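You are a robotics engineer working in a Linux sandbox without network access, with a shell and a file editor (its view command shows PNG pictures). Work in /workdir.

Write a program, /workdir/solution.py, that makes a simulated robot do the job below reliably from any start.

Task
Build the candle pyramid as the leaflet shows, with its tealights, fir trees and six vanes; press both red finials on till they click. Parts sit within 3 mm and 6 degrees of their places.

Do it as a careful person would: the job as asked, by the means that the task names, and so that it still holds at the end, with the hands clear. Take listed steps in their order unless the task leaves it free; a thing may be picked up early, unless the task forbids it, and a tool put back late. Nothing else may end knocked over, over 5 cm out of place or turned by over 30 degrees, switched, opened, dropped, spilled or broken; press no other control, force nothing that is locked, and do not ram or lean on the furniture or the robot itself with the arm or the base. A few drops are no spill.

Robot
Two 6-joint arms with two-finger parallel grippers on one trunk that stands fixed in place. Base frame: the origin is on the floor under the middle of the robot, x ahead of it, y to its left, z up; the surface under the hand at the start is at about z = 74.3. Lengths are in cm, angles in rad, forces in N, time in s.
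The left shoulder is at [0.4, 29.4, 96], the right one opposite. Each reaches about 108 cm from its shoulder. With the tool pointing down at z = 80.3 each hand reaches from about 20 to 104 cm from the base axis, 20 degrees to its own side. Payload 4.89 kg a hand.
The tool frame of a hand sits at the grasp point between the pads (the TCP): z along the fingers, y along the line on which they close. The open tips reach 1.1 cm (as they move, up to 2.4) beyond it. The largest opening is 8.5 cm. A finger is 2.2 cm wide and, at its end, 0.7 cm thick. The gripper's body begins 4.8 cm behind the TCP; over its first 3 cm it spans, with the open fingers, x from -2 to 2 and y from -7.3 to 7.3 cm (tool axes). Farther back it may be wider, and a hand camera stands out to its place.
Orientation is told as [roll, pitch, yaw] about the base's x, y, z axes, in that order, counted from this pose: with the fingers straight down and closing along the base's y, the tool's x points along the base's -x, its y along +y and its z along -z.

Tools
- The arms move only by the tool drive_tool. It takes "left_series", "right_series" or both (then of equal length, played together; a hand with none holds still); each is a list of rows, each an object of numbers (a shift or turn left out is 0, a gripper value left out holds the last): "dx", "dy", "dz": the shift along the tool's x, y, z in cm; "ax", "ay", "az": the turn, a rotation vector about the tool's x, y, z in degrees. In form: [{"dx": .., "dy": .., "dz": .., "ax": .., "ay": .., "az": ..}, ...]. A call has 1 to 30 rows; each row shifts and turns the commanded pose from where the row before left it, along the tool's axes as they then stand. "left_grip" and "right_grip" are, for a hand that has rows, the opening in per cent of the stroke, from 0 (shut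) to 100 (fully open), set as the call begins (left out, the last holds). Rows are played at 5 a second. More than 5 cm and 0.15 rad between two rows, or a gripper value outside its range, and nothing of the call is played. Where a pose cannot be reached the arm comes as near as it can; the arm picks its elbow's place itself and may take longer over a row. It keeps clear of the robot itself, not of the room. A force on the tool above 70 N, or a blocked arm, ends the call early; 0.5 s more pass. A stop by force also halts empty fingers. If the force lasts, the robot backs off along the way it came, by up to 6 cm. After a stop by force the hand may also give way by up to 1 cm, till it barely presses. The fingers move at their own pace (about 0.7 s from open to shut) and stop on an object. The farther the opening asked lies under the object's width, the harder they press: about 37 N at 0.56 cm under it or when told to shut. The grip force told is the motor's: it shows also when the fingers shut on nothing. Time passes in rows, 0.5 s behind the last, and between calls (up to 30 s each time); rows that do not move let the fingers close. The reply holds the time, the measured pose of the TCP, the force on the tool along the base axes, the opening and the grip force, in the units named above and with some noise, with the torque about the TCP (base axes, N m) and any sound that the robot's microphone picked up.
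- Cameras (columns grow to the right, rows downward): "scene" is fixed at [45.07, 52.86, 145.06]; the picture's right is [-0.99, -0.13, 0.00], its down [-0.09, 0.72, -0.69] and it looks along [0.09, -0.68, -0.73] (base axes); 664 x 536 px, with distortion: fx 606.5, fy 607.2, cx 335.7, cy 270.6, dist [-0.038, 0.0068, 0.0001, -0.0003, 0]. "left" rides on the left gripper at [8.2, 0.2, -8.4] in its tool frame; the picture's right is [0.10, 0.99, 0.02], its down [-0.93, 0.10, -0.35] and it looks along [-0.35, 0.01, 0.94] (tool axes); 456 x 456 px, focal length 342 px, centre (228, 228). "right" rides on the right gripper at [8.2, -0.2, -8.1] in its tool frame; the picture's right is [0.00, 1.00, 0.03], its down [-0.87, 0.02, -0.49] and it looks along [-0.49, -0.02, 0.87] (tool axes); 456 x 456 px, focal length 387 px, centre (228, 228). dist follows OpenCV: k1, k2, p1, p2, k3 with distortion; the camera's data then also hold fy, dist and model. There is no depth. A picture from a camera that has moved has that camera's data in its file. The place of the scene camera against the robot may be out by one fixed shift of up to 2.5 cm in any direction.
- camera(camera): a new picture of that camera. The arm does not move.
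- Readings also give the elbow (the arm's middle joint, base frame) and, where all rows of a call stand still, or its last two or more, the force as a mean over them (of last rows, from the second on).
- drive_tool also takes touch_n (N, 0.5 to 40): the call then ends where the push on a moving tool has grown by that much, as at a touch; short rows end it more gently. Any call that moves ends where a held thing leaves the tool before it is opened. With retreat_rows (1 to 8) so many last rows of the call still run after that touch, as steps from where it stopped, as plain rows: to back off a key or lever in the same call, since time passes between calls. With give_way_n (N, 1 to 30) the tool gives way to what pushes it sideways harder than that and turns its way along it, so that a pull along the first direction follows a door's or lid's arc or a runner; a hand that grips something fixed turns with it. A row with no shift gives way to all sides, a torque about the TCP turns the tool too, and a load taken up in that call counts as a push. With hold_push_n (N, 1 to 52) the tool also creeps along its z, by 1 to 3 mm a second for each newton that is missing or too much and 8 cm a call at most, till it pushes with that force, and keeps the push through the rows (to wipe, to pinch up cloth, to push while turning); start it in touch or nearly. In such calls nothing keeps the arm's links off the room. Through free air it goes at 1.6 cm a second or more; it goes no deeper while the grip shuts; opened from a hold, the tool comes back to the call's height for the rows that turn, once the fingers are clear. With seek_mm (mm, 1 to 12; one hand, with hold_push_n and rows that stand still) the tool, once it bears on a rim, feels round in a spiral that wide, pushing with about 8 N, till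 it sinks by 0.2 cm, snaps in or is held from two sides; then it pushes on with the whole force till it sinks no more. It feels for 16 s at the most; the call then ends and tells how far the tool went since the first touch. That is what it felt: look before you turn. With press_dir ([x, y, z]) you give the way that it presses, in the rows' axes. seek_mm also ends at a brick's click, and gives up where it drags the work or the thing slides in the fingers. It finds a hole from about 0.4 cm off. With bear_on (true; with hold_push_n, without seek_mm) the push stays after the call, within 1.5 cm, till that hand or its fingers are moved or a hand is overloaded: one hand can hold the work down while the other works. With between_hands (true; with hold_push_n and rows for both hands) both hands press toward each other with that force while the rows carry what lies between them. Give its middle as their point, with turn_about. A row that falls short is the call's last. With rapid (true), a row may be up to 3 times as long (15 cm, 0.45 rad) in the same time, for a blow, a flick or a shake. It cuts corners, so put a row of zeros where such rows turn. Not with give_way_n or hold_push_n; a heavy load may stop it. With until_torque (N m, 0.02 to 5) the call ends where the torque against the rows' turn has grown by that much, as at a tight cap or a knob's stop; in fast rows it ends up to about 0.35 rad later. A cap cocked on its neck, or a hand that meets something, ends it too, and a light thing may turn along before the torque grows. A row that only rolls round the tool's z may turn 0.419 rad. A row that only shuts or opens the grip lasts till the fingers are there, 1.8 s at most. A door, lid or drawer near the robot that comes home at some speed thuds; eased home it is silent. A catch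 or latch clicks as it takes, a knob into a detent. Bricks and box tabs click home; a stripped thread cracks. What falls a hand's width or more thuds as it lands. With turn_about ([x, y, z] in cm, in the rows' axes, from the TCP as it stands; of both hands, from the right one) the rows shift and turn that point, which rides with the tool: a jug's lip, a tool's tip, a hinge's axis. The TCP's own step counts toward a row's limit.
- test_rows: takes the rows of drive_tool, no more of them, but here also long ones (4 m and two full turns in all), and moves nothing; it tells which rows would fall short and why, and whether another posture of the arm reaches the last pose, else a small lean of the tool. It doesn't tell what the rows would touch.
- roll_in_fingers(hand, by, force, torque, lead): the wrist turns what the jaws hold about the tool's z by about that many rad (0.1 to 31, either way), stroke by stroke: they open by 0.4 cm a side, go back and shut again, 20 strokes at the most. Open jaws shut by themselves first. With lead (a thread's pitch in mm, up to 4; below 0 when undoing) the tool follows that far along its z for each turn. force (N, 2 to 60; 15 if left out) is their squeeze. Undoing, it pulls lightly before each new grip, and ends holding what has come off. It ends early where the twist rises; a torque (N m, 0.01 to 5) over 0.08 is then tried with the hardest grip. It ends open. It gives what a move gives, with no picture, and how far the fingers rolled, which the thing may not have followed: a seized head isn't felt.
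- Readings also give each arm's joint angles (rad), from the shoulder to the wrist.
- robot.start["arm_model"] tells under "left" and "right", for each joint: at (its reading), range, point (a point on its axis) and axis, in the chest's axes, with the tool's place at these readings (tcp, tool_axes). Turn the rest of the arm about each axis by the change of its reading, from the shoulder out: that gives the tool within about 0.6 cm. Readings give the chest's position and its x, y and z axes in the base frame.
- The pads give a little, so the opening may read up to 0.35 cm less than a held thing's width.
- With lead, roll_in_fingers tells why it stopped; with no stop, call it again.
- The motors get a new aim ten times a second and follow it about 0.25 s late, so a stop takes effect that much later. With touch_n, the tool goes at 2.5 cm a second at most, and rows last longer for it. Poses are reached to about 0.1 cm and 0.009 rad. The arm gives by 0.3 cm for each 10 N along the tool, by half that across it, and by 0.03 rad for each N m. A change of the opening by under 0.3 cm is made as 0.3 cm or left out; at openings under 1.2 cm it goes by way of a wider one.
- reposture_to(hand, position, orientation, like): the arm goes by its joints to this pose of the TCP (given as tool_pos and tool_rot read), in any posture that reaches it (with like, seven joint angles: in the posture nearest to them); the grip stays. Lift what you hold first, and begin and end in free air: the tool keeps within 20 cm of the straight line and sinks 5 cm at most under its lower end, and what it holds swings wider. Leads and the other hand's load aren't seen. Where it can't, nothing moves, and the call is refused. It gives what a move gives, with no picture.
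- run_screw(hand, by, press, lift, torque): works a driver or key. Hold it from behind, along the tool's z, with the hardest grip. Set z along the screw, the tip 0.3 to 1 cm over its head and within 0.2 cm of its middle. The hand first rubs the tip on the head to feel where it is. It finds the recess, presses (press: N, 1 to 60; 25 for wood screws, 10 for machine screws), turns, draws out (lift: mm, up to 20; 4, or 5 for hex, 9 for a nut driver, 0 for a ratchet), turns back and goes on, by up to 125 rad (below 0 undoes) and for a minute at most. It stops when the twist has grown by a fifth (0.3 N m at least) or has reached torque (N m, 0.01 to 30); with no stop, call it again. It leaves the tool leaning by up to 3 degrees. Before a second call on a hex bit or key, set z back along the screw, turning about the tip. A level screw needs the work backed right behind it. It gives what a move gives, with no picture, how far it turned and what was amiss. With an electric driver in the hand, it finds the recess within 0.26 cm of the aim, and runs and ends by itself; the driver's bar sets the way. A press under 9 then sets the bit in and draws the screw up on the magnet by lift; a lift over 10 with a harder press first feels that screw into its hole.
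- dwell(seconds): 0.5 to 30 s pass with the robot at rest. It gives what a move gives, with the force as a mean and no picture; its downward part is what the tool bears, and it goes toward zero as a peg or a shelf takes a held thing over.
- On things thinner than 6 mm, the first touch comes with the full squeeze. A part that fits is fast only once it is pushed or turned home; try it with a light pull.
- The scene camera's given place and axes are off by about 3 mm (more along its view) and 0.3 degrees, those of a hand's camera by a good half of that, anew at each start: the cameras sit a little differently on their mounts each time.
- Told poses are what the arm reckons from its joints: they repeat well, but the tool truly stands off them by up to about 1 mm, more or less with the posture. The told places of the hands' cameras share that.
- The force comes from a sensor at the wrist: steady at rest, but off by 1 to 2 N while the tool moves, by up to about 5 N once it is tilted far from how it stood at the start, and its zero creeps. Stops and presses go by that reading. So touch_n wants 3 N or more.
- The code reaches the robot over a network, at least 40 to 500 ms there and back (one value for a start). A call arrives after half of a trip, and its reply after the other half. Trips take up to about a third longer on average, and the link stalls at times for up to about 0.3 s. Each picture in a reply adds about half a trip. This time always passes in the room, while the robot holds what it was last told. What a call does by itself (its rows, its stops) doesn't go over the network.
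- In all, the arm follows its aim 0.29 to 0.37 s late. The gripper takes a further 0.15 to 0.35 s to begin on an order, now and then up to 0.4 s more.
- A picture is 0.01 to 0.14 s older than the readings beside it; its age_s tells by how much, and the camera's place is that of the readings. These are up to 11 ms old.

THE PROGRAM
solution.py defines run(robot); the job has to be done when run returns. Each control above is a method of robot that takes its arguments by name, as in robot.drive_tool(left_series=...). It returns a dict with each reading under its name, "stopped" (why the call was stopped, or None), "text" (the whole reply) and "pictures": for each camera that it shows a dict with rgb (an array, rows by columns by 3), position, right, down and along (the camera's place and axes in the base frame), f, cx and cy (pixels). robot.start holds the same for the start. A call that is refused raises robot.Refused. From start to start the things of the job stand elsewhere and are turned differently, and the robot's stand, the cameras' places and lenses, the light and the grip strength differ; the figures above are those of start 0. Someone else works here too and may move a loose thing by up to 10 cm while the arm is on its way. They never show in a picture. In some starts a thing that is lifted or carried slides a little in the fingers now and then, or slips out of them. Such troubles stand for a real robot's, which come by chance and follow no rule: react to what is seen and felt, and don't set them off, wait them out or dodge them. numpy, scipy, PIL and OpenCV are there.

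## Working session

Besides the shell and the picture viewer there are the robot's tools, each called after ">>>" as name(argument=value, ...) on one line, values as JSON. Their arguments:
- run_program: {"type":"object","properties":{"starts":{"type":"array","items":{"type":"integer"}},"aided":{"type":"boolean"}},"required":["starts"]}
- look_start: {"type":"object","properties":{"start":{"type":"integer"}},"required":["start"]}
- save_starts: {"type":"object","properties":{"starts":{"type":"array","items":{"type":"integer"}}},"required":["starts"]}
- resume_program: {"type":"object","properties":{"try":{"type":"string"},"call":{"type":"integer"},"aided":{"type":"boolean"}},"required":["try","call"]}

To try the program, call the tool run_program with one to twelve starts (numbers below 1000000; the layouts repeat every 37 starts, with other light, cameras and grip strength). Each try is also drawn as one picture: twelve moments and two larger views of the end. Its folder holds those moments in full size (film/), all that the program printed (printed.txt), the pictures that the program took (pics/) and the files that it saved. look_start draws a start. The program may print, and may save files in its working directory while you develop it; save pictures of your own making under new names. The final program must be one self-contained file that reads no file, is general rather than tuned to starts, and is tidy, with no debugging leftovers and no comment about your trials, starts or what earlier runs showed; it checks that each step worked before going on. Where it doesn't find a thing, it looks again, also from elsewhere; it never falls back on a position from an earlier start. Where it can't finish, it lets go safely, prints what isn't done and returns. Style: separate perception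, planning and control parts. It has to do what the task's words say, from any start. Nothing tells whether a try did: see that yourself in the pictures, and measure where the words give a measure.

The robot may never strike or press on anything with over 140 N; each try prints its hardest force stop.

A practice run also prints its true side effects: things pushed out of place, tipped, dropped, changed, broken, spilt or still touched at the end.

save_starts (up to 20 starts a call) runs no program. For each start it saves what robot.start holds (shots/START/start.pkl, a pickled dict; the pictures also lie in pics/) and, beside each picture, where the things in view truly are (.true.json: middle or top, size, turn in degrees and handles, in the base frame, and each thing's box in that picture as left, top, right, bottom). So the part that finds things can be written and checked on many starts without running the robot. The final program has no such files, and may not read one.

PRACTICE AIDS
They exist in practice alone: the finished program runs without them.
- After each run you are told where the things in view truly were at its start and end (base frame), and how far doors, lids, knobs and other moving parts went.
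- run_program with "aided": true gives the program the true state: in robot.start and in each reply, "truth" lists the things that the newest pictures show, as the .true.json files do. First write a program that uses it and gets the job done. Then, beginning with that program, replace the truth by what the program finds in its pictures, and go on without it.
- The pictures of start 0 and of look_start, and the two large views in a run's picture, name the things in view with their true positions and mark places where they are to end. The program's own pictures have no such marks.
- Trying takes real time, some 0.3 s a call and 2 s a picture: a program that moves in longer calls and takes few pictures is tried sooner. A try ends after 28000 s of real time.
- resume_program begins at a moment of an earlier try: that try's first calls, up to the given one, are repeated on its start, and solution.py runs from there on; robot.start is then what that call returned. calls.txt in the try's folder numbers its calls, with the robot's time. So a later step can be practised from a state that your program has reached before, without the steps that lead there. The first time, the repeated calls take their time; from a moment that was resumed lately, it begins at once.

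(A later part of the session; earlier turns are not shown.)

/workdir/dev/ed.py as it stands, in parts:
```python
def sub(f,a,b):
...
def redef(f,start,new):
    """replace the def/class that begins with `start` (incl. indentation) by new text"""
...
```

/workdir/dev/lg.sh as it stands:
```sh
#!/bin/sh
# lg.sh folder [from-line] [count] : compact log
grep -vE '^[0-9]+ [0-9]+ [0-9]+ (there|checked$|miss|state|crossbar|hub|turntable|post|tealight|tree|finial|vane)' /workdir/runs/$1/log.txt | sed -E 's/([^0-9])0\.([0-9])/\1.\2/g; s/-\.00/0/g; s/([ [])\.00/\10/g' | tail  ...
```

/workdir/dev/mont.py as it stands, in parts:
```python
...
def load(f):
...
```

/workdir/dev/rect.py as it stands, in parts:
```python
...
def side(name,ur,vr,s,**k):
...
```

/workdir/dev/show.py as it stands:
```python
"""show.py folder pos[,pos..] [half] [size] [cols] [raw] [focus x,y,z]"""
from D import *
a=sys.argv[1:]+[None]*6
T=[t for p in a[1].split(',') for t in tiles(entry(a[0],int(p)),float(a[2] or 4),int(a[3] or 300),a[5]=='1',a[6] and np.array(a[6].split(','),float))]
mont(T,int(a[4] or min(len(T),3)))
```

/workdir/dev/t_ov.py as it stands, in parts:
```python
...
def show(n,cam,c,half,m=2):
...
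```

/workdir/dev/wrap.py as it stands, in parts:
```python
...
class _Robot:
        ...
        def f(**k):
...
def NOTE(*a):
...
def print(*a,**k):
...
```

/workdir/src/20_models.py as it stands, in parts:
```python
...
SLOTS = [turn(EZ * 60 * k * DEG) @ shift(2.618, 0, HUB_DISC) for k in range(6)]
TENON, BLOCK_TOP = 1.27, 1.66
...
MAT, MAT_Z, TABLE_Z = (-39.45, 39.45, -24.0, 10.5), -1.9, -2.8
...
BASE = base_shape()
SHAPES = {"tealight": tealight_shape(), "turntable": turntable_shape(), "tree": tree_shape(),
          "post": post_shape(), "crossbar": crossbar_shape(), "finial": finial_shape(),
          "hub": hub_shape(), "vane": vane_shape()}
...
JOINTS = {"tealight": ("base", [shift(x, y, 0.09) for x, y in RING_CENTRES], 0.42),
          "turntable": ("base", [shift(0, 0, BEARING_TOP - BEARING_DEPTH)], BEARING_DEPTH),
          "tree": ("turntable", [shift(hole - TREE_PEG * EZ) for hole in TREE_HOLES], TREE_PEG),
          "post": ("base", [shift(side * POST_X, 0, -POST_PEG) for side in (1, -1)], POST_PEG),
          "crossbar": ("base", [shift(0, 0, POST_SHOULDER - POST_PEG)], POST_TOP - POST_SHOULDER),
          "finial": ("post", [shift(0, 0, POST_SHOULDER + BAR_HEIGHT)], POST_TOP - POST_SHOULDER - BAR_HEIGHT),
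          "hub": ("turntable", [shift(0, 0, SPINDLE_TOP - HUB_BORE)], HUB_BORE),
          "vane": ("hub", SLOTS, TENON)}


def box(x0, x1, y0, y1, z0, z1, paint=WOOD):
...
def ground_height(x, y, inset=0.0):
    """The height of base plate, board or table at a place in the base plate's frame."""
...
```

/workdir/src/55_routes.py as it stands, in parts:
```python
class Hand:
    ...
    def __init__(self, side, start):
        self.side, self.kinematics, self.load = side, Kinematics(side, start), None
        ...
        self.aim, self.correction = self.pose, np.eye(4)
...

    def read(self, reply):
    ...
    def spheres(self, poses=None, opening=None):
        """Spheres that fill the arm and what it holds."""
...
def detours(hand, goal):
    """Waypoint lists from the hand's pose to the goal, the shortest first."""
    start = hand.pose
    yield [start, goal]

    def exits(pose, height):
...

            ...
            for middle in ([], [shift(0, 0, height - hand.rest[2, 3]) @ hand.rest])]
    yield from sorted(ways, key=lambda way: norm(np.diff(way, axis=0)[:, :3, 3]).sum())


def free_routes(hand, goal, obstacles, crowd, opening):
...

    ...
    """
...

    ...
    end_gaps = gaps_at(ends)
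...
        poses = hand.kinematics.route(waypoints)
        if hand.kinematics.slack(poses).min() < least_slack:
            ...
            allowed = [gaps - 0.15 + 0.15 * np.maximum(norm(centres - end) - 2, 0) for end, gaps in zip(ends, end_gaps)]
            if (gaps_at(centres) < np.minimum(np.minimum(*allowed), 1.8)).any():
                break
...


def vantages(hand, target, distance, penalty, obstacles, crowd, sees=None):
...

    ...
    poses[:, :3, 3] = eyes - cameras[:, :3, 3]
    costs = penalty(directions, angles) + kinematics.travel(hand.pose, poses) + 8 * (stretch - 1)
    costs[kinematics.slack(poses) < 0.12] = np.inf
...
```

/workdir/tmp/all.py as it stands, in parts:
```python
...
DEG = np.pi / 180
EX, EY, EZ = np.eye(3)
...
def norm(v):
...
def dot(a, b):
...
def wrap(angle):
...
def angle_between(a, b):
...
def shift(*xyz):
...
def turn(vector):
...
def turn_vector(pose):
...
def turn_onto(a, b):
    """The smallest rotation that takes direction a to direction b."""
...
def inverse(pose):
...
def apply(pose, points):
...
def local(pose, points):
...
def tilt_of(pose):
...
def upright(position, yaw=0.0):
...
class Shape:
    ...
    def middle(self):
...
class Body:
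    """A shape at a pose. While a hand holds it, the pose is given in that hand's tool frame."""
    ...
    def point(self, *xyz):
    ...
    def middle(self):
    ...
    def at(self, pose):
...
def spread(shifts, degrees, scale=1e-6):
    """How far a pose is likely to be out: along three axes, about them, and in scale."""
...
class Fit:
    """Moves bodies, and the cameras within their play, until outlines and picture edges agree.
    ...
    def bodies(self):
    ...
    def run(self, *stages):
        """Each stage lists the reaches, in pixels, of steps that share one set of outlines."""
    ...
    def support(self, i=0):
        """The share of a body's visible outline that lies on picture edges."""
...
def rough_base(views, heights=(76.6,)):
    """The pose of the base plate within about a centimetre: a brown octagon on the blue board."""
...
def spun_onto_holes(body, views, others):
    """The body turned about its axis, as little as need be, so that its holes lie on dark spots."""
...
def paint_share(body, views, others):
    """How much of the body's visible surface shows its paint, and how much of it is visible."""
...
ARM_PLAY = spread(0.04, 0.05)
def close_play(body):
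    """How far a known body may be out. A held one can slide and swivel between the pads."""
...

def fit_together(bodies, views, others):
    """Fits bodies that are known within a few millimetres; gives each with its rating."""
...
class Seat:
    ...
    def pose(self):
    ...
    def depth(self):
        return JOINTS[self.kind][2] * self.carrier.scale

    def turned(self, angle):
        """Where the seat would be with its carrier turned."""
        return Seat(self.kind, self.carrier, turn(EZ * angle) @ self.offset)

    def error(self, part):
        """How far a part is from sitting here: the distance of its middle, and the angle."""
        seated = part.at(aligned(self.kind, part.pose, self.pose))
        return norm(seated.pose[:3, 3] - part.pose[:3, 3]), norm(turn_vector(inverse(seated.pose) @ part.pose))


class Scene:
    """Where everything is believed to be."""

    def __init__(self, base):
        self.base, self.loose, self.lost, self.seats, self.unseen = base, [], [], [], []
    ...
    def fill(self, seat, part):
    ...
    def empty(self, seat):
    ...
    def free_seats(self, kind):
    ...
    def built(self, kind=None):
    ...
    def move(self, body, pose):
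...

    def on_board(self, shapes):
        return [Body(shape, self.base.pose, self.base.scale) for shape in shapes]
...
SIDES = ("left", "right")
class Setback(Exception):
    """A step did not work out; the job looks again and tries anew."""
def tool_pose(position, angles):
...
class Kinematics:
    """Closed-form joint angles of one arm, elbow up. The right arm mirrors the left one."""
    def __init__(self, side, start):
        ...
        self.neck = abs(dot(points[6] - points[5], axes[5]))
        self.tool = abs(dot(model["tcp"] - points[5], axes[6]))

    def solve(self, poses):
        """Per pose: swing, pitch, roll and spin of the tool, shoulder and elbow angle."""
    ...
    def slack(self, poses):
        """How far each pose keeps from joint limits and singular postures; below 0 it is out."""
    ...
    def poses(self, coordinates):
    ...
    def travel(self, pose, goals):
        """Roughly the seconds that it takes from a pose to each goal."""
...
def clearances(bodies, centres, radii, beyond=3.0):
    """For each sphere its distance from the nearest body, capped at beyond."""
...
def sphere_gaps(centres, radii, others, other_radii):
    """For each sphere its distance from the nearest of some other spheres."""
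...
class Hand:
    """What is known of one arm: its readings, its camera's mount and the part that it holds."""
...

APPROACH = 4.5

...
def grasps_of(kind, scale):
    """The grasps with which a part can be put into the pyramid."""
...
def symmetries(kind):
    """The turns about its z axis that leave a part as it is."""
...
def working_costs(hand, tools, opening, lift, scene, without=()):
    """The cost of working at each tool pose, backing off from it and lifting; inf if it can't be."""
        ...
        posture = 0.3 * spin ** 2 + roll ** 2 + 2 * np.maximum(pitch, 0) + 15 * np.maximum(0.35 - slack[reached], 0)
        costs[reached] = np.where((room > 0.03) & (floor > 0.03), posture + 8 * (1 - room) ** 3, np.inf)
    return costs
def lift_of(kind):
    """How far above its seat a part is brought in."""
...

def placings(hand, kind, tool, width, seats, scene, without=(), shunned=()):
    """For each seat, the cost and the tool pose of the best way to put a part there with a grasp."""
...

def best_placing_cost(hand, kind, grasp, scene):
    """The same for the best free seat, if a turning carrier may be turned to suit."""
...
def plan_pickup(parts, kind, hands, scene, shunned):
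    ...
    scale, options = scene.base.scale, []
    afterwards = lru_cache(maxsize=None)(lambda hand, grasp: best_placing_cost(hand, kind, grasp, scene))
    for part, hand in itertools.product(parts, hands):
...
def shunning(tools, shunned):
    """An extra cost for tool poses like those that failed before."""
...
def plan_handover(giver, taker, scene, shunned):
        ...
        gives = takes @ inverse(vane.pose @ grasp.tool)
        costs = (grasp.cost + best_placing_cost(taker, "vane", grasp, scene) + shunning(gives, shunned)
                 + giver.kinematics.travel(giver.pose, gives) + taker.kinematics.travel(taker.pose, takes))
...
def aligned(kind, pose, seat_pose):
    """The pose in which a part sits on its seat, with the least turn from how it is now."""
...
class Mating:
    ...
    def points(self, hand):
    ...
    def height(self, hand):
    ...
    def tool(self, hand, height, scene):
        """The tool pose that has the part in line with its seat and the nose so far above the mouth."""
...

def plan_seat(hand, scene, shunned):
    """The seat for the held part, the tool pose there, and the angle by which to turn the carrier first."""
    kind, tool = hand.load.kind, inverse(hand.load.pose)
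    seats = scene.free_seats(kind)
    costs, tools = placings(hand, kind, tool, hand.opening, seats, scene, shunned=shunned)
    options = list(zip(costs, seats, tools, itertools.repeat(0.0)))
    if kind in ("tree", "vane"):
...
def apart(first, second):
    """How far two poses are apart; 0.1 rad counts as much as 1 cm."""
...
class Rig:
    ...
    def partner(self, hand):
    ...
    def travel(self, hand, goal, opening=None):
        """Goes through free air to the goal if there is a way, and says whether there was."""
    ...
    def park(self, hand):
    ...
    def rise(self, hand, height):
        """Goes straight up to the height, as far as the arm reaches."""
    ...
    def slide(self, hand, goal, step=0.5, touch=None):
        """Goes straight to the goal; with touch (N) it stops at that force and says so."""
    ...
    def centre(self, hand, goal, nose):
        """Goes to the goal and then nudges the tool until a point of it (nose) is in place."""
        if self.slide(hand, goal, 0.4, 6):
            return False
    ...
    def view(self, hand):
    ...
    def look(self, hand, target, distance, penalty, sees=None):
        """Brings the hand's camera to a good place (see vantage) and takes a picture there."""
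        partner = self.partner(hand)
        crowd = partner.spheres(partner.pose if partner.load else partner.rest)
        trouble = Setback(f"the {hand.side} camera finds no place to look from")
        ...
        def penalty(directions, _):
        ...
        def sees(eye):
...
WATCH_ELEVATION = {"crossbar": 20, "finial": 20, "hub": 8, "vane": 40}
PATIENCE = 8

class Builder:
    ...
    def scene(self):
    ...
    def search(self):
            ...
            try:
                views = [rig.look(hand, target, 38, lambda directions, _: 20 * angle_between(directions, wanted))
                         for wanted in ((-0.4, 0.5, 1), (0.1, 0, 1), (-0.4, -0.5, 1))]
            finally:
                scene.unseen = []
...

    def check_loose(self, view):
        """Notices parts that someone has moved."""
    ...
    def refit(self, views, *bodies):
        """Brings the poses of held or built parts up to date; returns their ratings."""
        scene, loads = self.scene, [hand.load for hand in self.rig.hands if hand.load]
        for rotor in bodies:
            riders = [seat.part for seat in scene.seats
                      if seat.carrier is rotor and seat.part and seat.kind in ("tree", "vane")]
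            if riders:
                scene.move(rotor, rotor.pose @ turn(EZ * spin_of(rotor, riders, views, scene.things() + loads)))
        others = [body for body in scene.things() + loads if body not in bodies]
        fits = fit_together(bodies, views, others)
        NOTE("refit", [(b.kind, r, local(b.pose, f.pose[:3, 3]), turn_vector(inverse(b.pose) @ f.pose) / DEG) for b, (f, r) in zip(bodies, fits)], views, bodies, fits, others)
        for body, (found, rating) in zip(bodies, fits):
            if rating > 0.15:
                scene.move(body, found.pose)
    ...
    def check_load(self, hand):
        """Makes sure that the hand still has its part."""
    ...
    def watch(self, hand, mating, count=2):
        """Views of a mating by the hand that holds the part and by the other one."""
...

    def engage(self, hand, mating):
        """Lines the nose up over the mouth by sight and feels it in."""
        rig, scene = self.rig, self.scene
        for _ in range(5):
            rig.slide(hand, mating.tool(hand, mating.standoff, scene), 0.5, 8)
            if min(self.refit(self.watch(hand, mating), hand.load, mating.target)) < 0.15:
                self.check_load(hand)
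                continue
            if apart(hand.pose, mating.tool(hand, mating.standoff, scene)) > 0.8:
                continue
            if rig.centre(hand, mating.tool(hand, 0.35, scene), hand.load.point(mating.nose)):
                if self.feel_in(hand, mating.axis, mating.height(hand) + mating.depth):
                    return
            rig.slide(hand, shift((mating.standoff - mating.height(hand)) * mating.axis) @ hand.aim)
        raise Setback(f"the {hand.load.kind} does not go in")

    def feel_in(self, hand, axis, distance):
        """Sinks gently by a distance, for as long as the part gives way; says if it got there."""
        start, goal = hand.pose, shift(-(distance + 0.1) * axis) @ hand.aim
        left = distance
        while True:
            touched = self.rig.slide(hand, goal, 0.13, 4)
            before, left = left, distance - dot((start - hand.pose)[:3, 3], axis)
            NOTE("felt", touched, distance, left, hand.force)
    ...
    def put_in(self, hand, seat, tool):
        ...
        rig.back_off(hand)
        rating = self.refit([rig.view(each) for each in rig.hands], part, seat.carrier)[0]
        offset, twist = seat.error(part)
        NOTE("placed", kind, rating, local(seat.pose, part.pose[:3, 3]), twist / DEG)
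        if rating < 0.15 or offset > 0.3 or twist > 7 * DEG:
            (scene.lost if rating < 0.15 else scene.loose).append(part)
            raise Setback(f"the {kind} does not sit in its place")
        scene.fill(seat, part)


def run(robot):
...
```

```bash
cd /workdir/dev && python - <<'E'
from ed import *
redef('60','def placings','''
def placings(hand, kind, tool, width, scene, shunned=()):
    """Ways to put a part on a free seat with a grasp: cost, seat, tool pose, turn of the carrier."""
    seats, options = scene.free_seats(kind), []
    carrier, step = seats[0].carrier, {"tree": 45, "vane": 15}.get(kind, 360)
    home = carrier.pose
    for angle in wrap(np.arange(0, 360, step) * DEG):
        if options and min(option[0] for option in options) < TURNING_COST + abs(angle):
            continue
        scene.move(carrier, home @ turn(EZ * angle))
        tools = np.vstack([seat.pose @ symmetries(kind) @ tool for seat in seats])
        costs = working_costs(hand, tools, width + 0.9, lift_of(kind), scene) + shunning(tools, shunned)
        best = costs.argmin()
        options.append((costs[best] + bool(angle) * (TURNING_COST + abs(angle)),
                        seats[best * len(seats) // len(tools)], tools[best], angle))
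    scene.move(carrier, home)
    return min(options, key=lambda option: option[0])
''')
sub('60','def placings(','def best_placing(')
sub('60','"""Ways to put a part','"""The best way to put a part')
redef('60','def best_placing_cost','')
sub('60','APPROACH = 4.5','APPROACH, TURNING_COST = 4.5, 3.0')
sub('60','best_placing_cost(hand, kind, grasp, scene))','best_placing(hand, kind, grasp.tool, grasp.width, scene)[0])')
sub('60','''(grasp.cost + best_placing_cost(taker, "vane", grasp, scene) + shunning(gives, shunned)''','''(grasp.cost + best_placing(taker, "vane", grasp.tool, grasp.width, scene)[0] + shunning(gives, shunned)''')
redef('65','def plan_seat','''
def plan_seat(hand, scene, shunned):
    """The seat for the held part, the tool pose there, and the angle by which to turn the carrier first."""
    cost, *plan = best_placing(hand, hand.load.kind, inverse(hand.load.pose), hand.opening, scene, shunned)
    return plan if np.isfinite(cost) else None
''')
redef('45','    def turned','')
sub('45','''self.carrier.scale


    def error''','''self.carrier.scale

    def error''')
sub('60','''        costs[reached] = np.where((room > 0.03) & (floor > 0.03), posture''','''        elbow_room = sphere_gaps(centres[:reached.sum(), radii > 3], radii[radii > 3], *hand.neighbour).min(1)
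        costs[reached] = np.where((room > 0.03) & (floor > 0.03) & (elbow_room > 6), posture''')
sub('55','''        self.rest = tool_pose(self.kinematics.root + [33, 10 * self.kinematics.mirror[1], 15], np.zeros(3))
''','''        self.rest, other = self.kinematics.rest, Kinematics(SIDES[side == "left"], start)
        self.neighbour = other.spheres(other.rest, 8.5)
''')
sub('50','''        self.tool = abs(dot(model["tcp"] - points[5], axes[6]))
''','''        self.tool = abs(dot(model["tcp"] - points[5], axes[6]))
        self.rest = tool_pose(self.root + self.mirror * [33, 10, 15], np.zeros(3))
''')
s=open('/workdir/src/55_routes.py').read(); i=s.index('    costs = penalty(directions, angles)')
open('/workdir/src/55_routes.py','w').write(s[:i]+'''    centres, radii = hand.spheres(poses)
    arms = [(each[:, sizes > 3], sizes[sizes > 3]) for each, sizes in ((centres, radii), crowd)]
    crossing = 2 - sphere_gaps(arms[0][0] * [1, 1, 0], arms[0][1], arms[1][0] * [1, 1, 0], arms[1][1]).min(1)
    costs = penalty(directions, angles) + kinematics.travel(hand.pose, poses) + 8 * (stretch - 1) + crossing.clip(0)
    costs[(kinematics.slack(poses) < 0.12) | (sphere_gaps(*arms[0], *arms[1]).min(1) < 6)] = np.inf
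    for k in np.argsort(costs):
        if (np.isfinite(costs[k]) and sphere_gaps(centres[k], radii, *crowd).min() > 4
                and clearances(obstacles, centres[k], radii).min() > 2.5 and (sees is None or sees(eyes[k]))):
            yield poses[k]
            costs[directions @ directions[k] > 0.96] = np.inf
''')
sub('55','''    for waypoints in detours(hand, goal) if sphere_gaps(ends[1], radii, *crowd)[radii > 3].min() > 2 else ():
''','''    if sphere_gaps(ends[1], radii, *crowd)[radii > 3].min() < 2:
        return
    for margin, waypoints in itertools.product((1.8, 0.6), detours(hand, goal)):
''')
sub('55','np.minimum(*allowed), 1.8)','np.minimum(*allowed), margin)')
sub('55','''    start = hand.pose
    yield [start, goal]
''','''    start = hand.pose
''')
sub('55','    yield from sorted(ways,','    return [[start, goal]] + sorted(ways,')
sub('70','crowd = partner.spheres(partner.pose if partner.load else partner.rest)','crowd = partner.spheres() if partner.load else hand.neighbour')
E
cd ..; python dev/build.py; cd dev; export OMP_NUM_THREADS=1; (nohup python dry2.py 0 1 2 3 4 5 8 12 25 30 > ../tmp/r1.txt 2>&1 &) ; sleep 100; cat ../tmp/r1.txt
```

```text
0 built 19 sim 875 cpu 75 turns 1 {'[18]no free way for the left arm.': 1, '[19]no way to take up a vane.': 7, 'STOP no way to take up a vane': 1}
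```

>>> run_program(starts=[0])

```text
start 0: the program ran to its end; ended at 829 s after 624 calls; force stops 0; side effects: py tree1 is still touched; picture: runs/012_start0/film.png
truly, at the start (base frame, cm): red tealight middle [46.3, -0.4, 76.0], turned 83.0 degrees; red tealight middle [45.8, -12.3, 76.0], turned -39.0 degrees; red tealight middle [32.9, -15.3, 75.8], turned -91.0 degrees; red tealight middle [43.6, -20.0, 76.0], turned -131.0 degrees; turntable with spindle middle [65.3, 2.6, 85.5], turned -99.0 degrees; green fir tree middle [54.0, -1.9, 78.3], turned -176.0 degrees; green fir tree middle [47.4, 5.4, 78.3], turned -21.0 degrees; green fir tree middle [62.7, 13.1, 78.3], turned -169.0 degrees; turned post middle [66.7, 11.3, 83.2], turned -129.0 degrees; turned post middle [67.6, 17.1, 83.2], turned -99.0 degrees; brown crossbar middle [38.4, -12.5, 76.6], turned 90.0 degrees; slotted vane hub middle [59.5, -38.1, 77.2], turned -99.0 degrees; wooden vane middle [32.8, -32.7, 75.4], turned -46.0 degrees; wooden vane middle [39.9, -56.3, 75.9], turned 168.0 degrees; wooden vane middle [34.7, -46.8, 76.6], turned 83.0 degrees; wooden vane middle [42.1, -36.4, 76.1], turned -74.0 degrees
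truly, at the end (base frame, cm): red tealight middle [50.8, -25.6, 78.0], turned 47.0 degrees; red tealight middle [60.6, -27.4, 78.0], turned -69.0 degrees; red tealight middle [53.0, -13.7, 78.0], turned -115.0 degrees; red tealight middle [62.7, -15.4, 78.0], turned -126.0 degrees; turntable with spindle middle [56.8, -20.6, 86.4], turned -54.0 degrees; green fir tree middle [59.3, -21.7, 81.1], turned -71.0 degrees; green fir tree middle [55.3, -17.7, 83.1], turned 27.0 degrees; green fir tree middle [54.6, -22.2, 81.1], turned -114.0 degrees; turned post middle [66.7, 11.3, 83.2], turned -129.0 degrees; turned post middle [67.6, 17.1, 83.2], turned -99.0 degrees; brown crossbar middle [38.4, -12.5, 76.6], turned 90.0 degrees; slotted vane hub middle [59.5, -38.1, 77.2], turned -99.0 degrees; wooden vane middle [32.8, -32.7, 75.4], turned -46.0 degrees; wooden vane middle [50.6, -35.6, 76.5], turned 38.0 degrees; wooden vane middle [50.8, -52.9, 76.3], turned -20.0 degrees; red finial middle [46.5, 16.0, 76.1], turned -116.0 degrees
Stopped: the tree does not go in.
```

```bash
cd /workdir && dev/lg.sh 012_start0 3 400 | sed -n '/pickup turntable/,$p' | head -56; cat tmp/r1.txt | cut -c1-220
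```

```text
277279 180 260 pickup turntable left 1.99 1.35 55.00 [64.84 2.78 83.24]
285352 186 272 gripped False 1.35 1.29 27.00 [2.30 .70 .10]
285586 188 274 refit turntable .45 [.07 -.02 .08] [.10 -.22 44.24]
292231 198 287 refit turntable .54 [-.01 .04 -.03] [-.09 .13 .07] base .55 [.03 -.04 0] [-.03 0 .06]
301250 200 292 felt False 1.53 0 [3.10 1.70 1.60]
301482 204 295 refit turntable .59 [0 -.03 -.01] [-.15 -.30 1.00] base .48 [.01 .01 .01] [.03 .03 0]
309235 204 295 placed turntable .59 [.01 .05 -.01] .10
326082 212 313 inspected tree .40 .69 .93
333479 212 313 pickup tree left 2.63 2.33 35.85 [62.06 13.32 79.04]
342368 218 329 gripped False 2.33 2.32 36.20 [1.90 .20 .10]
342602 220 331 refit tree .35 [.01 -.05 -.05] [.06 1.77 -.33]
349241 230 344 refit tree .41 [-.03 .01 -.03] [-.32 -.59 .13] turntable .58 [-.01 .01 -.02] [.06 .08 -.29]
358435 233 350 felt False 1.25 -.02 [2.10 1.50 3.30]
358667 237 353 refit tree .47 [.02 .03 .04] [-.06 .28 -1.10] turntable .59 [0 .01 .01] [-.06 -.11 .33]
366498 237 353 placed tree .47 [.08 .02 .02] .08
383186 245 369 inspected tree .34 .14 .23
390585 245 369 pickup tree right 4.24 2.33 35.19 [53.59 -2.32 78.99]
399460 251 383 gripped False 2.33 2.32 36.20 [1.60 2.00 -3.00]
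399694 253 385 refit tree .39 [-.11 -.03 .05] [-.31 .09 -.05]
406334 263 400 refit tree .39 [-.01 -.01 .03] [-.10 -.03 -.09] turntable .57 [-.03 .04 .02] [.03 .08 -1.57]
415527 266 406 felt True 1.21 .01 [1.50 1.90 -.40]
415759 270 409 refit tree .54 [-.05 0 .01] [.09 .59 .69] turntable .53 [.02 .05 -.01] [.01 .03 -1.18]
423590 270 409 placed tree .54 [-2.44 4.20 .03] .71
423830 270 409 PRINT Trying again: the tree does not sit in its place.
423904 276 420 inspected tree .34 .60 .13
431301 276 420 pickup tree left 2.98 2.33 34.95 [46.77 5.73 79.05]
440176 282 433 gripped False 2.33 2.32 36.40 [2.00 1.10 .20]
440410 284 435 refit tree .36 [.15 -.06 -.04] [-.38 -.06 -.40]
447049 294 447 refit tree .38 [-.08 -.01 .01] [-.38 -.29 .49] turntable .12 [-.49 .07 .09] [-.07 5.77 4.20]
455881 295 447 refit tree .37 [0 -.02 .01] [.06 .06 -.15]
462520 303 458 refit tree .34 [.07 -.01 -.03] [.24 .02 -.09] turntable .14 [-.31 -.22 -.09] [-1.73 .87 -34.90]
471352 304 458 refit tree .33 [-.04 .05 .02] [.21 .19 -.07]
477991 312 468 refit tree .40 [.01 .02 -.03] [-.05 -.31 .59] turntable .52 [-.14 -.26 -.03] [.02 -.03 -35.74]
486823 320 478 refit tree .39 [0 -.01 -.01] [.06 .30 -.21] turntable .45 [.02 0 .08] [1.78 -2.22 -40.51]
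495836 322 481 felt True 1.10 .87 [2.00 1.00 1.10]
496068 323 482 felt True 1.10 .83 [2.40 1.30 1.30]
496300 332 492 refit tree .43 [-.02 -.01 .01] [.06 -.20 -.18] turntable .48 [.03 .04 -.03] [-.99 -2.28 -26.43]
505313 334 496 felt True 1.24 .95 [2.00 1.70 1.10]
505545 335 497 felt True 1.24 .91 [2.00 1.20 1.30]
505777 336 498 PRINT Trying again: the tree does not go in.
505840 346 509 refit tree .34 [-.06 .08 .09] [.08 -.47 -.27] turntable .31 [.02 -.15 -.02] [1.74 .38 13.51]
514672 354 520 refit tree .25 [0 -.04 -.01] [.28 .61 -.34] turntable .06 [.15 .15 -.07] [2.31 -.73 -1.82]
523504 355 520 refit tree .31 [0 -.02 -.01] [-.04 .18 .05]
530143 363 530 refit tree .39 [.07 .02 0] [-.11 -.90 .57] turntable .06 [.02 -.01 -.04] [-.38 -.75 48.45]
538975 364 530 refit tree .40 [.05 -.03 -.03] [.13 .39 -.40]
545614 372 540 refit tree .24 [-.09 .03 .05] [.14 -.17 -.49] turntable .08 [-.07 -.10 .03] [-.51 .93 -51.35]
554446 373 540 refit tree .35 [.04 -.02 -.02] [.02 -.06 -.04]
561085 381 548 refit tree .25 [-.04 .02 -.01] [-.11 .04 -.04] turntable .06 [.16 -.18 .04] [-.25 -.90 -54.53]
569917 382 548 refit tree .40 [.08 -.03 0] [.03 .12 -.26]
576556 382 548 PRINT Trying again: the tree does not go in.
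576619 394 566 refit tree .29 [-.02 -.02 -.02] [.03 .19 -.16] turntable .06 [-.06 -.27 .09] [-2.54 -.31 -47.36]
585451 395 566 refit tree .34 [-.03 .01 .01] [.03 1.13 -.17]
592090 403 577 refit tree .29 [.06 .01 0] [-.13 -.65 .11] turntable .06 [-.06 -.18 .02] [-.07 .22 -49.35]
600922 404 577 refit tree .33 [-.07 -.01 0] [.08 .57 -.05]
607561 412 588 refit tree .29 [.07 .02 -.01] [-.05 -.62 .13] turntable .06 [-.05 -.20 -.01] [-.28 -.08 -51.43]
616393 413 588 refit tree .34 [-.04 -.02 0] [.11 .06 -.04]
0 built 19 sim 875 cpu 75 turns 1 {'[18]no free way for the left arm.': 1, '[19]no way to take up a vane.': 7, 'STOP no way to take up a vane': 1}
1 built 20 sim 896 cpu 69 turns 2 {}
2 built 20 sim 914 cpu 69 turns 2 {}
3 built 20 sim 968 cpu 67 turns 4 {}
4 built 20 sim 945 cpu 62 turns 2 {}
5 built 12 sim 497 cpu 47 turns 0 {'[12]no way to take up a finial.': 7, 'STOP no way to take up a finial': 1}
8 built 19 sim 863 cpu 83 turns 1 {'[13]no free way for the left arm.': 1, '[19]no way to take up a vane.': 7, 'STOP no way to take up a vane': 1}
12 built 20 sim 985 cpu 77 turns 1 {}
25 built 20 sim 919 cpu 63 turns 1 {}
30 built 16 sim 690 cpu 132 turns 0 {'[16]no free way for the left arm.': 7, 'STOP no free way for the left arm': 1}
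```

```bash
cd /workdir && dev/lg.sh 012_start0 3 400 | sed -n '/^616393/,$p' | grep -vE 'refit tree [^t]*$' | sed -E 's/refit tree .* turntable/tt/' | cut -c1-110 | head -70
```

```text
623032 421 598 tt .06 [-.11 -.19 .02] [-.36 .31 -50.19]
638503 430 609 tt .06 [-.06 -.17 .04] [.06 .61 -49.74]
653974 431 609 PRINT Trying again: the tree does not go in.
654037 443 634 tt .05 [-.03 -.39 -.01] [-2.40 -1.24 -27.87]
669508 452 642 tt .05 [-.10 -.31 -.04] [-1.98 .69 -31.70]
684979 461 651 tt .06 [-.09 -.07 -.01] [-.12 .97 -35.74]
700450 470 660 tt .07 [-.17 -.19 .04] [-1.25 .83 -47.00]
715921 479 670 tt .07 [-.19 -.25 .02] [-1.69 .69 -48.24]
731392 480 670 PRINT Trying again: the tree does not go in.
731455 490 681 tt .05 [.04 .09 -.01] [.57 .19 37.23]
746926 499 690 tt .05 [.10 .24 -.06] [2.37 .49 -47.83]
762397 508 698 tt .04 [.10 .05 -.03] [-.05 -.72 28.63]
777868 517 706 tt .05 [.07 .09 -.02] [1.40 -.38 26.36]
793339 526 714 tt .05 [.13 .18 0] [1.71 -1.08 19.95]
808810 527 714 PRINT Trying again: the tree does not go in.
808873 537 727 tt .07 [-.08 .12 .10] [.40 -.33 -55.73]
824344 546 737 tt .06 [.27 .15 .11] [2.95 -1.44 -56.27]
839815 555 746 tt .06 [.13 .05 .08] [.64 -.12 -52.78]
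855286 564 755 tt .06 [.10 .07 .09] [.65 .07 -47.36]
870757 573 764 tt .06 [.11 .12 .07] [.99 .44 -53.53]
886228 574 764 PRINT Trying again: the tree does not go in.
886291 587 786 tt .08 [.22 -.22 .04] [-1.66 -2.39 -48.85]
901762 596 796 tt .08 [.28 .38 -.09] [2.44 -.39 -61.33]
917233 605 807 tt .07 [.29 .34 -.14] [2.22 -.34 -59.15]
932704 614 818 tt .08 [.31 .35 -.14] [.70 -2.12 59.41]
948175 623 828 tt .07 [.30 .37 -.11] [.96 -2.01 60.19]
963646 624 828 PRINT Stopped: the tree does not go in.
963704 624 828 end 82.30
```

```bash
cd /workdir/dev && python show.py 012_start0 505840,514672 9 330 3; sed -n '/^33[6-9] /,/^355 /p' ../runs/012_start0/raw.txt | head -12 | cut -c1-200
```

```text
336 498.4 {'left_series': 3} [] {}
338 502.0 {'left_series': 13} [] {}
339 503.0 {'left_series': 1, 'touch_n': 8} [] {}
342 504.8 {'right_series': 3} [] {}
345 509.2 {'right_series': 16} [] {}
347 512.5 {'left_series': 10, 'touch_n': 8} [] {}
350 514.4 {'right_series': 4} [] {}
353 519.7 {'right_series': 20} [] {}
356 522.5 {'left_series': 7, 'touch_n': 8} [] {}
359 525.3 {'right_series': 8} [] {}
362 529.9 {'right_series': 17} [] {}
365 532.0 {'left_series': 3, 'touch_n': 8} [] {}
```

View /workdir/v/a.png

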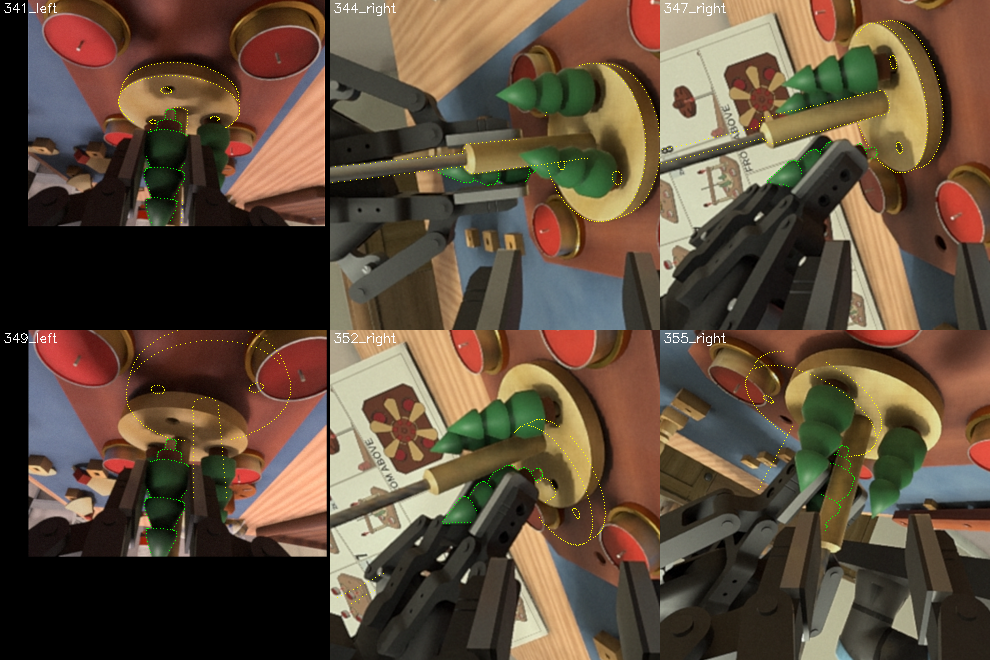

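```bash
cd /workdir/dev && python - <<'E'
from ed import *
redef('80','    def engage(','''
    def engage(self, hand, mating):
        """Lines the nose up over the mouth by sight and feels it in."""
        rig, scene = self.rig, self.scene
        for _ in range(4):
            rig.slide(hand, mating.tool(hand, mating.standoff, scene), 0.5, 4)
            held, target = self.refit(self.watch(hand, mating), hand.load, mating.target)
            if held < 0.15:
                self.check_load(hand)
            if target < 0.15:
                self.find_pyramid()
            hover, nose = mating.tool(hand, mating.standoff, scene), hand.load.point(mating.nose)
            miss = norm(apply(hover, nose) - apply(hand.pose, nose))
            if min(held, target) < 0.15 or miss > 1 or apart(hand.pose, hover) > 1.5:
                raise Setback(f"the {hand.load.kind} is not over its place")
            if miss > 0.5:
                continue
            if (rig.centre(hand, mating.tool(hand, 0.35, scene), nose)
                    and self.feel_in(hand, mating.axis, mating.height(hand) + mating.depth)):
                return
            rig.slide(hand, shift((mating.standoff - mating.height(hand)) * mating.axis) @ hand.aim)
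        raise Setback(f"the {hand.load.kind} does not go in")
''')
sub('80','''    def check_loose(''','''    def find_pyramid(self):
        """Finds the base plate again, in case the board has been shifted with all that is on it."""
        rig, scene = self.rig, self.scene
        for hand in rig.hands:
            rig.rise(hand, hand.pose[2, 3] + 4)
        if self.holder:
            rig.park(self.holder)
        views = self.look_down(next(hand for hand in rig.hands if not hand.load), scene.base.middle)
        rough = scene.base.at(rough_base(views, [scene.base.pose[2, 3]]))
        fit = max((Fit([(guess, spread((1, 1, 0.05), (0.05, 0.05, 4)))], views, jitter=ARM_PLAY)
                   .run((7, 5, 4), (3, 2, 1.5), (1.5, 1)) for guess in (scene.base, rough)), key=Fit.support)
        NOTE("pyramid", fit.support(), apart(fit.bodies[0].pose, scene.base.pose), views)
        if fit.support() > 0.25:
            scene.move_board(fit.bodies[0].pose)

    def look_down(self, hand, target):
        return [self.rig.look(hand, target, 38, lambda directions, _: 20 * angle_between(directions, wanted))
                for wanted in ((-0.4, 0.5, 1), (0.1, 0, 1), (-0.4, -0.5, 1))]

    def check_loose(''')
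sub('80','''                views = [rig.look(hand, target, 38, lambda directions, _: 20 * angle_between(directions, wanted))
                         for wanted in ((-0.4, 0.5, 1), (0.1, 0, 1), (-0.4, -0.5, 1))]
''','''                views = self.look_down(hand, target)
''')
sub('45','''    def on_board(''','''    def move_board(self, pose):
        for part in self.loose:
            if ground_height(*local(self.base.pose, part.middle)[:2] / self.base.scale) > TABLE_Z:
                part.pose = pose @ inverse(self.base.pose) @ part.pose
        self.move(self.base, pose)

    def on_board(''')
sub('80','''        rating = self.refit([rig.view(each) for each in rig.hands], part, seat.carrier)[0]
''','''        scene.fill(seat, part)
        rating = self.refit([rig.view(each) for each in rig.hands], part, seat.carrier)[0]
''')
sub('80','''            (scene.lost if rating < 0.15 else scene.loose).append(part)
            raise Setback(f"the {kind} does not sit in its place")
        scene.fill(seat, part)
''','''            scene.empty(seat)
            (scene.lost if rating < 0.15 else scene.loose).append(part)
            raise Setback(f"the {kind} does not sit in its place")
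''')
sub('80','''        for body, (found, rating) in zip(bodies, fits):
            if''','''        for body, (found, rating) in reversed(list(zip(bodies, fits))):
            if''')
sub('80','"""Brings the poses of held or built parts up to date; returns their ratings."""','"""Brings the poses of a part and of its carrier up to date; returns their ratings."""')
sub('70','self.slide(hand, goal, 0.4, 6)','self.slide(hand, goal, 0.4, 4)')
sub('80','PATIENCE = 8','PATIENCE = 5')
E
cd ..; python dev/build.py
```

```text
(no output)
```

>>> run_program(starts=[1,2])

```text
start 1: the program ran to its end; ended at 897 s after 472 calls; force stops 0; side effects: the hand isn't clear of py tree0; picture: runs/013_start1/film.png
truly, at the start (base frame, cm): red tealight middle [53.6, 3.9, 75.2], turned 7.0 degrees; red tealight middle [56.4, 0.0, 75.2], turned 98.0 degrees; red tealight middle [54.0, -6.0, 75.2], turned -88.0 degrees; red tealight middle [52.9, -15.8, 75.2], turned 50.0 degrees; turntable with spindle middle [72.5, 14.9, 84.3], turned -93.0 degrees; green fir tree middle [60.5, 10.3, 77.4], turned -165.0 degrees; green fir tree middle [51.9, 9.1, 77.4], turned 48.0 degrees; green fir tree middle [62.4, 33.6, 77.4], turned -126.0 degrees; turned post middle [72.9, 23.3, 82.1], turned -93.0 degrees; turned post middle [73.2, 29.0, 82.1], turned -93.0 degrees; brown crossbar middle [47.6, -5.0, 75.7], turned 92.0 degrees; slotted vane hub middle [69.5, -31.2, 76.3], turned 114.0 degrees; wooden vane middle [43.5, -21.8, 75.0], turned 97.0 degrees; wooden vane middle [46.6, -34.5, 75.4], turned 11.0 degrees; wooden vane middle [56.2, -24.6, 75.7], turned -158.0 degrees; wooden vane middle [44.4, -47.6, 74.8], turned -155.0 degrees
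truly, at the end (base frame, cm): red tealight middle [62.5, -10.6, 77.1], turned -35.0 degrees; red tealight middle [63.1, 0.9, 77.1], turned 43.0 degrees; red tealight middle [72.1, -11.3, 77.1], turned -120.0 degrees; red tealight middle [72.8, 0.4, 77.1], turned 79.0 degrees; turntable with spindle middle [67.6, -5.1, 85.2], turned 21.0 degrees; green fir tree middle [65.0, -4.7, 80.0], turned 93.0 degrees; green fir tree middle [69.3, -3.1, 80.0], turned -139.0 degrees; green fir tree middle [68.6, -7.6, 80.0], turned -25.0 degrees; turned post middle [72.9, 23.3, 82.1], turned -93.0 degrees; turned post middle [73.2, 29.0, 82.1], turned -93.0 degrees; brown crossbar middle [47.6, -5.0, 75.7], turned 92.0 degrees; slotted vane hub middle [69.5, -31.2, 76.3], turned 114.0 degrees; wooden vane middle [43.5, -21.8, 75.0], turned 97.0 degrees; wooden vane middle [56.2, -24.6, 75.7], turned -158.0 degrees; wooden vane middle [44.4, -47.6, 74.8], turned -155.0 degrees; wooden vane middle [62.8, -24.6, 76.1], turned -93.0 degrees
Stopped: the tree does not sit in its place.

start 2: the program ran to its end; ended at 574 s after 395 calls; force stops 0; side effects: py tree0 is still touched; picture: runs/013_start2/film.png
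truly, at the start (base frame, cm): red tealight middle [47.9, 14.7, 75.4], turned -58.0 degrees; red tealight middle [45.4, -6.0, 75.4], turned 154.0 degrees; red tealight middle [43.8, -12.7, 75.4], turned 23.0 degrees; red tealight middle [33.9, -5.1, 75.0], turned 2.0 degrees; turntable with spindle middle [64.3, 8.8, 84.8], turned -93.0 degrees; green fir tree middle [44.1, 0.8, 77.7], turned 68.0 degrees; green fir tree middle [57.5, 11.6, 77.7], turned -108.0 degrees; green fir tree middle [66.7, 30.4, 76.8], turned -116.0 degrees; turned post middle [64.8, 17.5, 82.4], turned -52.0 degrees; turned post middle [65.0, 23.2, 82.4], turned -93.0 degrees; brown crossbar middle [38.1, -12.0, 75.9], turned 77.0 degrees; slotted vane hub middle [63.2, -31.7, 76.6], turned -93.0 degrees; wooden vane middle [39.8, -31.6, 75.6], turned -151.0 degrees; wooden vane middle [34.3, -39.2, 75.0], turned -45.0 degrees; wooden vane middle [47.1, -31.3, 76.3], turned -93.0 degrees; wooden vane middle [46.2, -43.6, 75.6], turned 13.0 degrees
truly, at the end (base frame, cm): red tealight middle [64.1, -17.9, 77.3], turned -75.0 degrees; red tealight middle [54.2, -17.5, 77.3], turned 108.0 degrees; red tealight middle [64.6, -6.0, 77.3], turned 11.0 degrees; red tealight middle [54.8, -5.5, 77.3], turned 39.0 degrees; turntable with spindle middle [59.4, -11.7, 85.6], turned -105.0 degrees; green fir tree middle [60.1, -14.3, 82.4], turned 127.0 degrees; green fir tree middle [61.3, -9.8, 80.4], turned 168.0 degrees; green fir tree middle [56.8, -11.0, 80.4], turned -136.0 degrees; turned post middle [64.8, 17.5, 82.4], turned -52.0 degrees; turned post middle [65.1, 23.2, 82.4], turned -93.0 degrees; brown crossbar middle [38.1, -12.0, 75.9], turned 77.0 degrees; slotted vane hub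 middle [63.2, -31.7, 76.6], turned -93.0 degrees; wooden vane middle [46.2, -43.6, 75.6], turned 13.0 degrees; wooden vane middle [54.6, -31.7, 76.3], turned -93.0 degrees; wooden vane middle [60.8, -42.6, 75.6], turned -11.0 degrees; red finial middle [43.6, 22.5, 75.5], turned -165.0 degrees
Stopped: the tree is not over its place.
```

```bash
cd /workdir && for n in 1 2; do dev/lg.sh 013_start$n 3 400 | grep -B12 -A6 -m1 PRINT | sed -E 's/refit tree .* turntable/tt/'| cut -c1-120; echo; done
```

```text
408094 267 499 tt .66 [-.06 -.03 0] [0 -.07 -1.56]
417468 271 508 felt True 1.21 -.07 [0 .60 .80]
417700 275 511 tt .68 [-.03 .02 -.02] [.05 .03 .74]
425531 275 511 placed tree .60 [.05 .02 .01] .15
442185 281 524 inspected tree .52 .15 .16
449582 281 524 pickup tree left 5.35 2.23 34.96 [59.88 9.91 78.24]
458281 287 542 gripped False 2.23 2.21 45.80 [-.10 -1.40 -1.70]
458515 289 544 refit tree .51 [.01 .02 -.06] [-.32 .05 .22]
465154 299 565 tt .69 [.02 -.01 0] [-.07 .05 .38]
474167 301 570 felt False 1.19 -.01 [-.10 2.00 4.60]
474399 305 574 tt .67 [.02 -.03 .01] [.02 0 -22.42]
482230 305 574 placed tree .55 [-.69 .74 .02] .10
482470 305 574 PRINT Trying again: the tree does not sit in its place.
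482544 313 591 inspected tree .52 .50 .10
489941 313 591 pickup tree left 12.66 2.23 45.04 [70.25 -2.84 80.79]
498655 320 611 gripped False 2.23 2.24 45.70 [-.10 2.10 2.40]
498889 322 613 refit tree .32 [.03 -.04 -.20] [-.15 1.75 .01]
505528 332 630 tt .64 [-.01 .06 -.02] [0 -.02 -25.73]
514541 334 635 felt True 1.16 .84 [-.10 2.10 2.80]

435468 301 427 tt .62 [-.01 .03 .03] [.50 -.63 -2.89]
444481 303 432 felt False 1.15 0 [-1.60 1.60 2.40]
444713 307 435 tt .56 [-.03 .04 -.02] [-1.67 1.02 1.28]
452544 307 435 placed tree .50 [.03 .01 .01] .06
469198 315 450 inspected tree .47 .18 .29
476597 315 450 pickup tree right 4.27 2.29 35.29 [43.47 .27 78.43]
485819 321 464 gripped False 2.29 2.28 70.00 [1.10 -.20 -.50]
486053 323 466 refit tree .50 [.20 -.06 -.01] [.21 .45 -.03]
492693 333 480 tt .55 [0 -.06 0] [-.25 .23 -1.18]
501705 335 485 felt False 1.16 -.04 [1.60 .20 .60]
501937 339 488 tt .60 [-.01 .03 .01] [-.02 .01 23.63]
509768 339 488 placed tree .49 [-1.14 .19 .01] .53
510008 339 488 PRINT Trying again: the tree does not sit in its place.
510082 347 504 inspected tree .52 .05 .62
517481 347 504 pickup tree right 11.41 2.29 44.41 [60.32 -15.26 80.97]
526197 353 520 gripped False 2.29 2.23 67.50 [1.40 .30 .10]
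526431 355 522 refit tree .37 [.09 .03 -.09] [-.19 -.24 .06]
533071 365 536 tt .52 [0 -.08 -.03] [.19 -.03 -22.94]
541902 365 536 PRINT Trying again: the tree is not over its place.
```

```bash
cd /workdir/dev && python - <<'E'
from ed import *
redef('42','def fit_together','''
def fit_together(bodies, views, others, bare=()):
    """Fits bodies that are known within a few millimetres; gives each with its rating.

    The bare ones are rotors that carry nothing and may have turned by any angle.
    """
    def fitted(guesses):
        return Fit([(guess, close_play(guess)) for guess in guesses], views, others, jitter=ARM_PLAY)

    def beside(body, group):
        return others + [each for each in group if each is not body]

    rough = fitted(bodies).run((6, 4), (3, 2, 1.5)).bodies
    fit = fitted([spun_onto_holes(guess, views, beside(guess, rough)) if body in bare else guess
                  for body, guess in zip(bodies, rough)]).run((2.5, 2, 1.5), (1.2, 1, 1))
    found = fit.bodies
    return [(body, fit.support(i) * paint_share(body, views, beside(body, found))[0]) for i, body in enumerate(found)]
''')
sub('80','''        for rotor in bodies:
            riders = [seat.part for seat in scene.seats
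                      if seat.carrier is rotor and seat.part and seat.kind in ("tree", "vane")]
            if riders:
''','''        rotors = {body: scene.built(RIDERS[body.kind]) for body in bodies if body.kind in RIDERS}
        for rotor, riders in rotors.items():
            if riders:
''')
sub('80','fits = fit_together(bodies, views, others)','fits = fit_together(bodies, views, others, [rotor for rotor in rotors if not rotors[rotor]])')
sub('20','''          "vane": ("hub", SLOTS, TENON)}
''','''          "vane": ("hub", SLOTS, TENON)}
RIDERS = {"turntable": "tree", "hub": "vane"}
''')
redef('45','    def error','''
    def error(self, part):
        """How far a part is from sitting here, as distance and angle. A rotor may stand at any turn."""
        pose = self.pose
        if self.kind in RIDERS.values():
            there, here = (local(self.carrier.pose, each[:3, 3]) * [1, 1, 0] for each in (pose, part.pose))
            pose = self.carrier.pose @ turn_onto(there, here) @ inverse(self.carrier.pose) @ pose
        change = inverse(aligned(self.kind, part.pose, pose)) @ part.pose
        return norm(change[:3, 3]), norm(turn_vector(change))
''')
E
cd ..; grep -h "gripped.* 3\.[5-9][0-9] 3" runs/013_start*/log.txt | cut -d' ' -f6-8 | tr '\n' ';'; python dev/build.py resume=013_start1:7; cd dev; cat > t.py <<'E'
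from D import *
def setup(n,upto):
    P,s=pickle.load(open(f'/workdir/tmp/cal{n}.pkl','rb'))[:2]; st=pickle.load(open(f'/workdir/shots/{n}/start.pkl','rb')); H=[Hand(x,st) for x in SIDES]
    for h in H: h.pose=h.rest
    sc=Scene(Body(BASE,P,s)); sc.loose=[Body(SHAPES[k],p,s) for k,p in pickle.load(open(f'/workdir/tmp/found{n}.pkl','rb'))]
    for kind in JOINTS:
        if kind==upto: break
        for p in [p for p in sc.loose if p.kind==kind]:
            seat=sc.free_seats(kind)[0]; sc.loose.remove(p); sc.fill(seat,p.at(seat.pose))
    return sc,H
if __name__=='__main__':
  for n,kind in ((5,'finial'),(14,'finial'),(17,'finial'),(24,'tree'),(0,'finial')):
    sc,H=setup(n,kind); print(n,sc.base.pose[:3,3],[(p.middle.round(),round(tilt_of(p.pose)/DEG)) for p in sc.loose if p.kind==kind])
    for h in H:
        G=grasps_of(kind,sc.base.scale); f=lambda c:'.' if np.isinf(c) else str(min(int(c),9))
        row=[''.join(f(working_costs(h,p.pose@symmetries(kind)@g.tool,g.opening,4,sc,[p]).min()) for g in G) for p in sc.loose if p.kind==kind]
        row2=[''.join(f(working_costs(h,s.pose@symmetries(kind)@g.tool,g.opening,lift_of(kind),sc).min()) for g in G) for s in sc.free_seats(kind)]
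        print('  ',h.side[0],row,row2)
E
python t.py
```

```text
3.60 3.56 7.70;3.60 3.56 9.60;3.60 3.56 6.90;3.60 3.56 5.80;3.69 3.60 7.60;3.69 3.60 7.80;3.69 3.60 8.00;3.69 3.60 7.50;resume at call 275
5 [51.745  0.008 77.081] [(array([32., 26., 76.]), 88), (array([26., 25., 76.]), 91)]
   l ['..........636261', '..............64'] ['111123343649....', '220122344597.9..']
   r ['............1010', '................'] ['220122334566.9..', '111122343668.9..']
14 [ 51.381 -13.484  76.796] [(array([54., 10., 76.]), 91), (array([61., 10., 76.]), 92)]
   l ['................', '......1605040302'] ['111124353749....', '110112243557.9..']
   r ['................', '......5705040302'] ['221132435495.9..', '111122333455.9..']
17 [84.32  -2.557 76.832] [(array([63., 21., 76.]), 88), (array([58., 13., 75.]), 92)]
   l ['..20101010101020', '................'] ['..1223353749....', '220112243749....']
   r ['...0.0.0.0.0.0.4', '................'] ['220112243749....', '..1222353749....']
24 [56.516 15.46  75.929] [(array([48., 37., 75.]), 95), (array([37., 25., 77.]), 0), (array([44., 46., 77.]), 0)]
   l ['............4.0.', '2021314141.2....', '1111112131.2....'] ['1.1.12132486....', '4.4.42233495.6..', '2.2.22233465.8..']
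   r ['................', '00010111.1.5....', '02060303.2......'] ['1.1.131324.5....', '2.2.22224475.8..', '3.7...2.3..6....']
0 [ 58.048 -17.54   77.185] [(array([47., 16., 76.]), 95), (array([42.,  6., 76.]), 91)]
   l ['....17160.0.0.04', '....171504020201'] ['121223353.4.....', '220112243648.9..']
   r ['....121201010100', '....151302020101'] ['220132334486.9..', '111122333455.9..']
```

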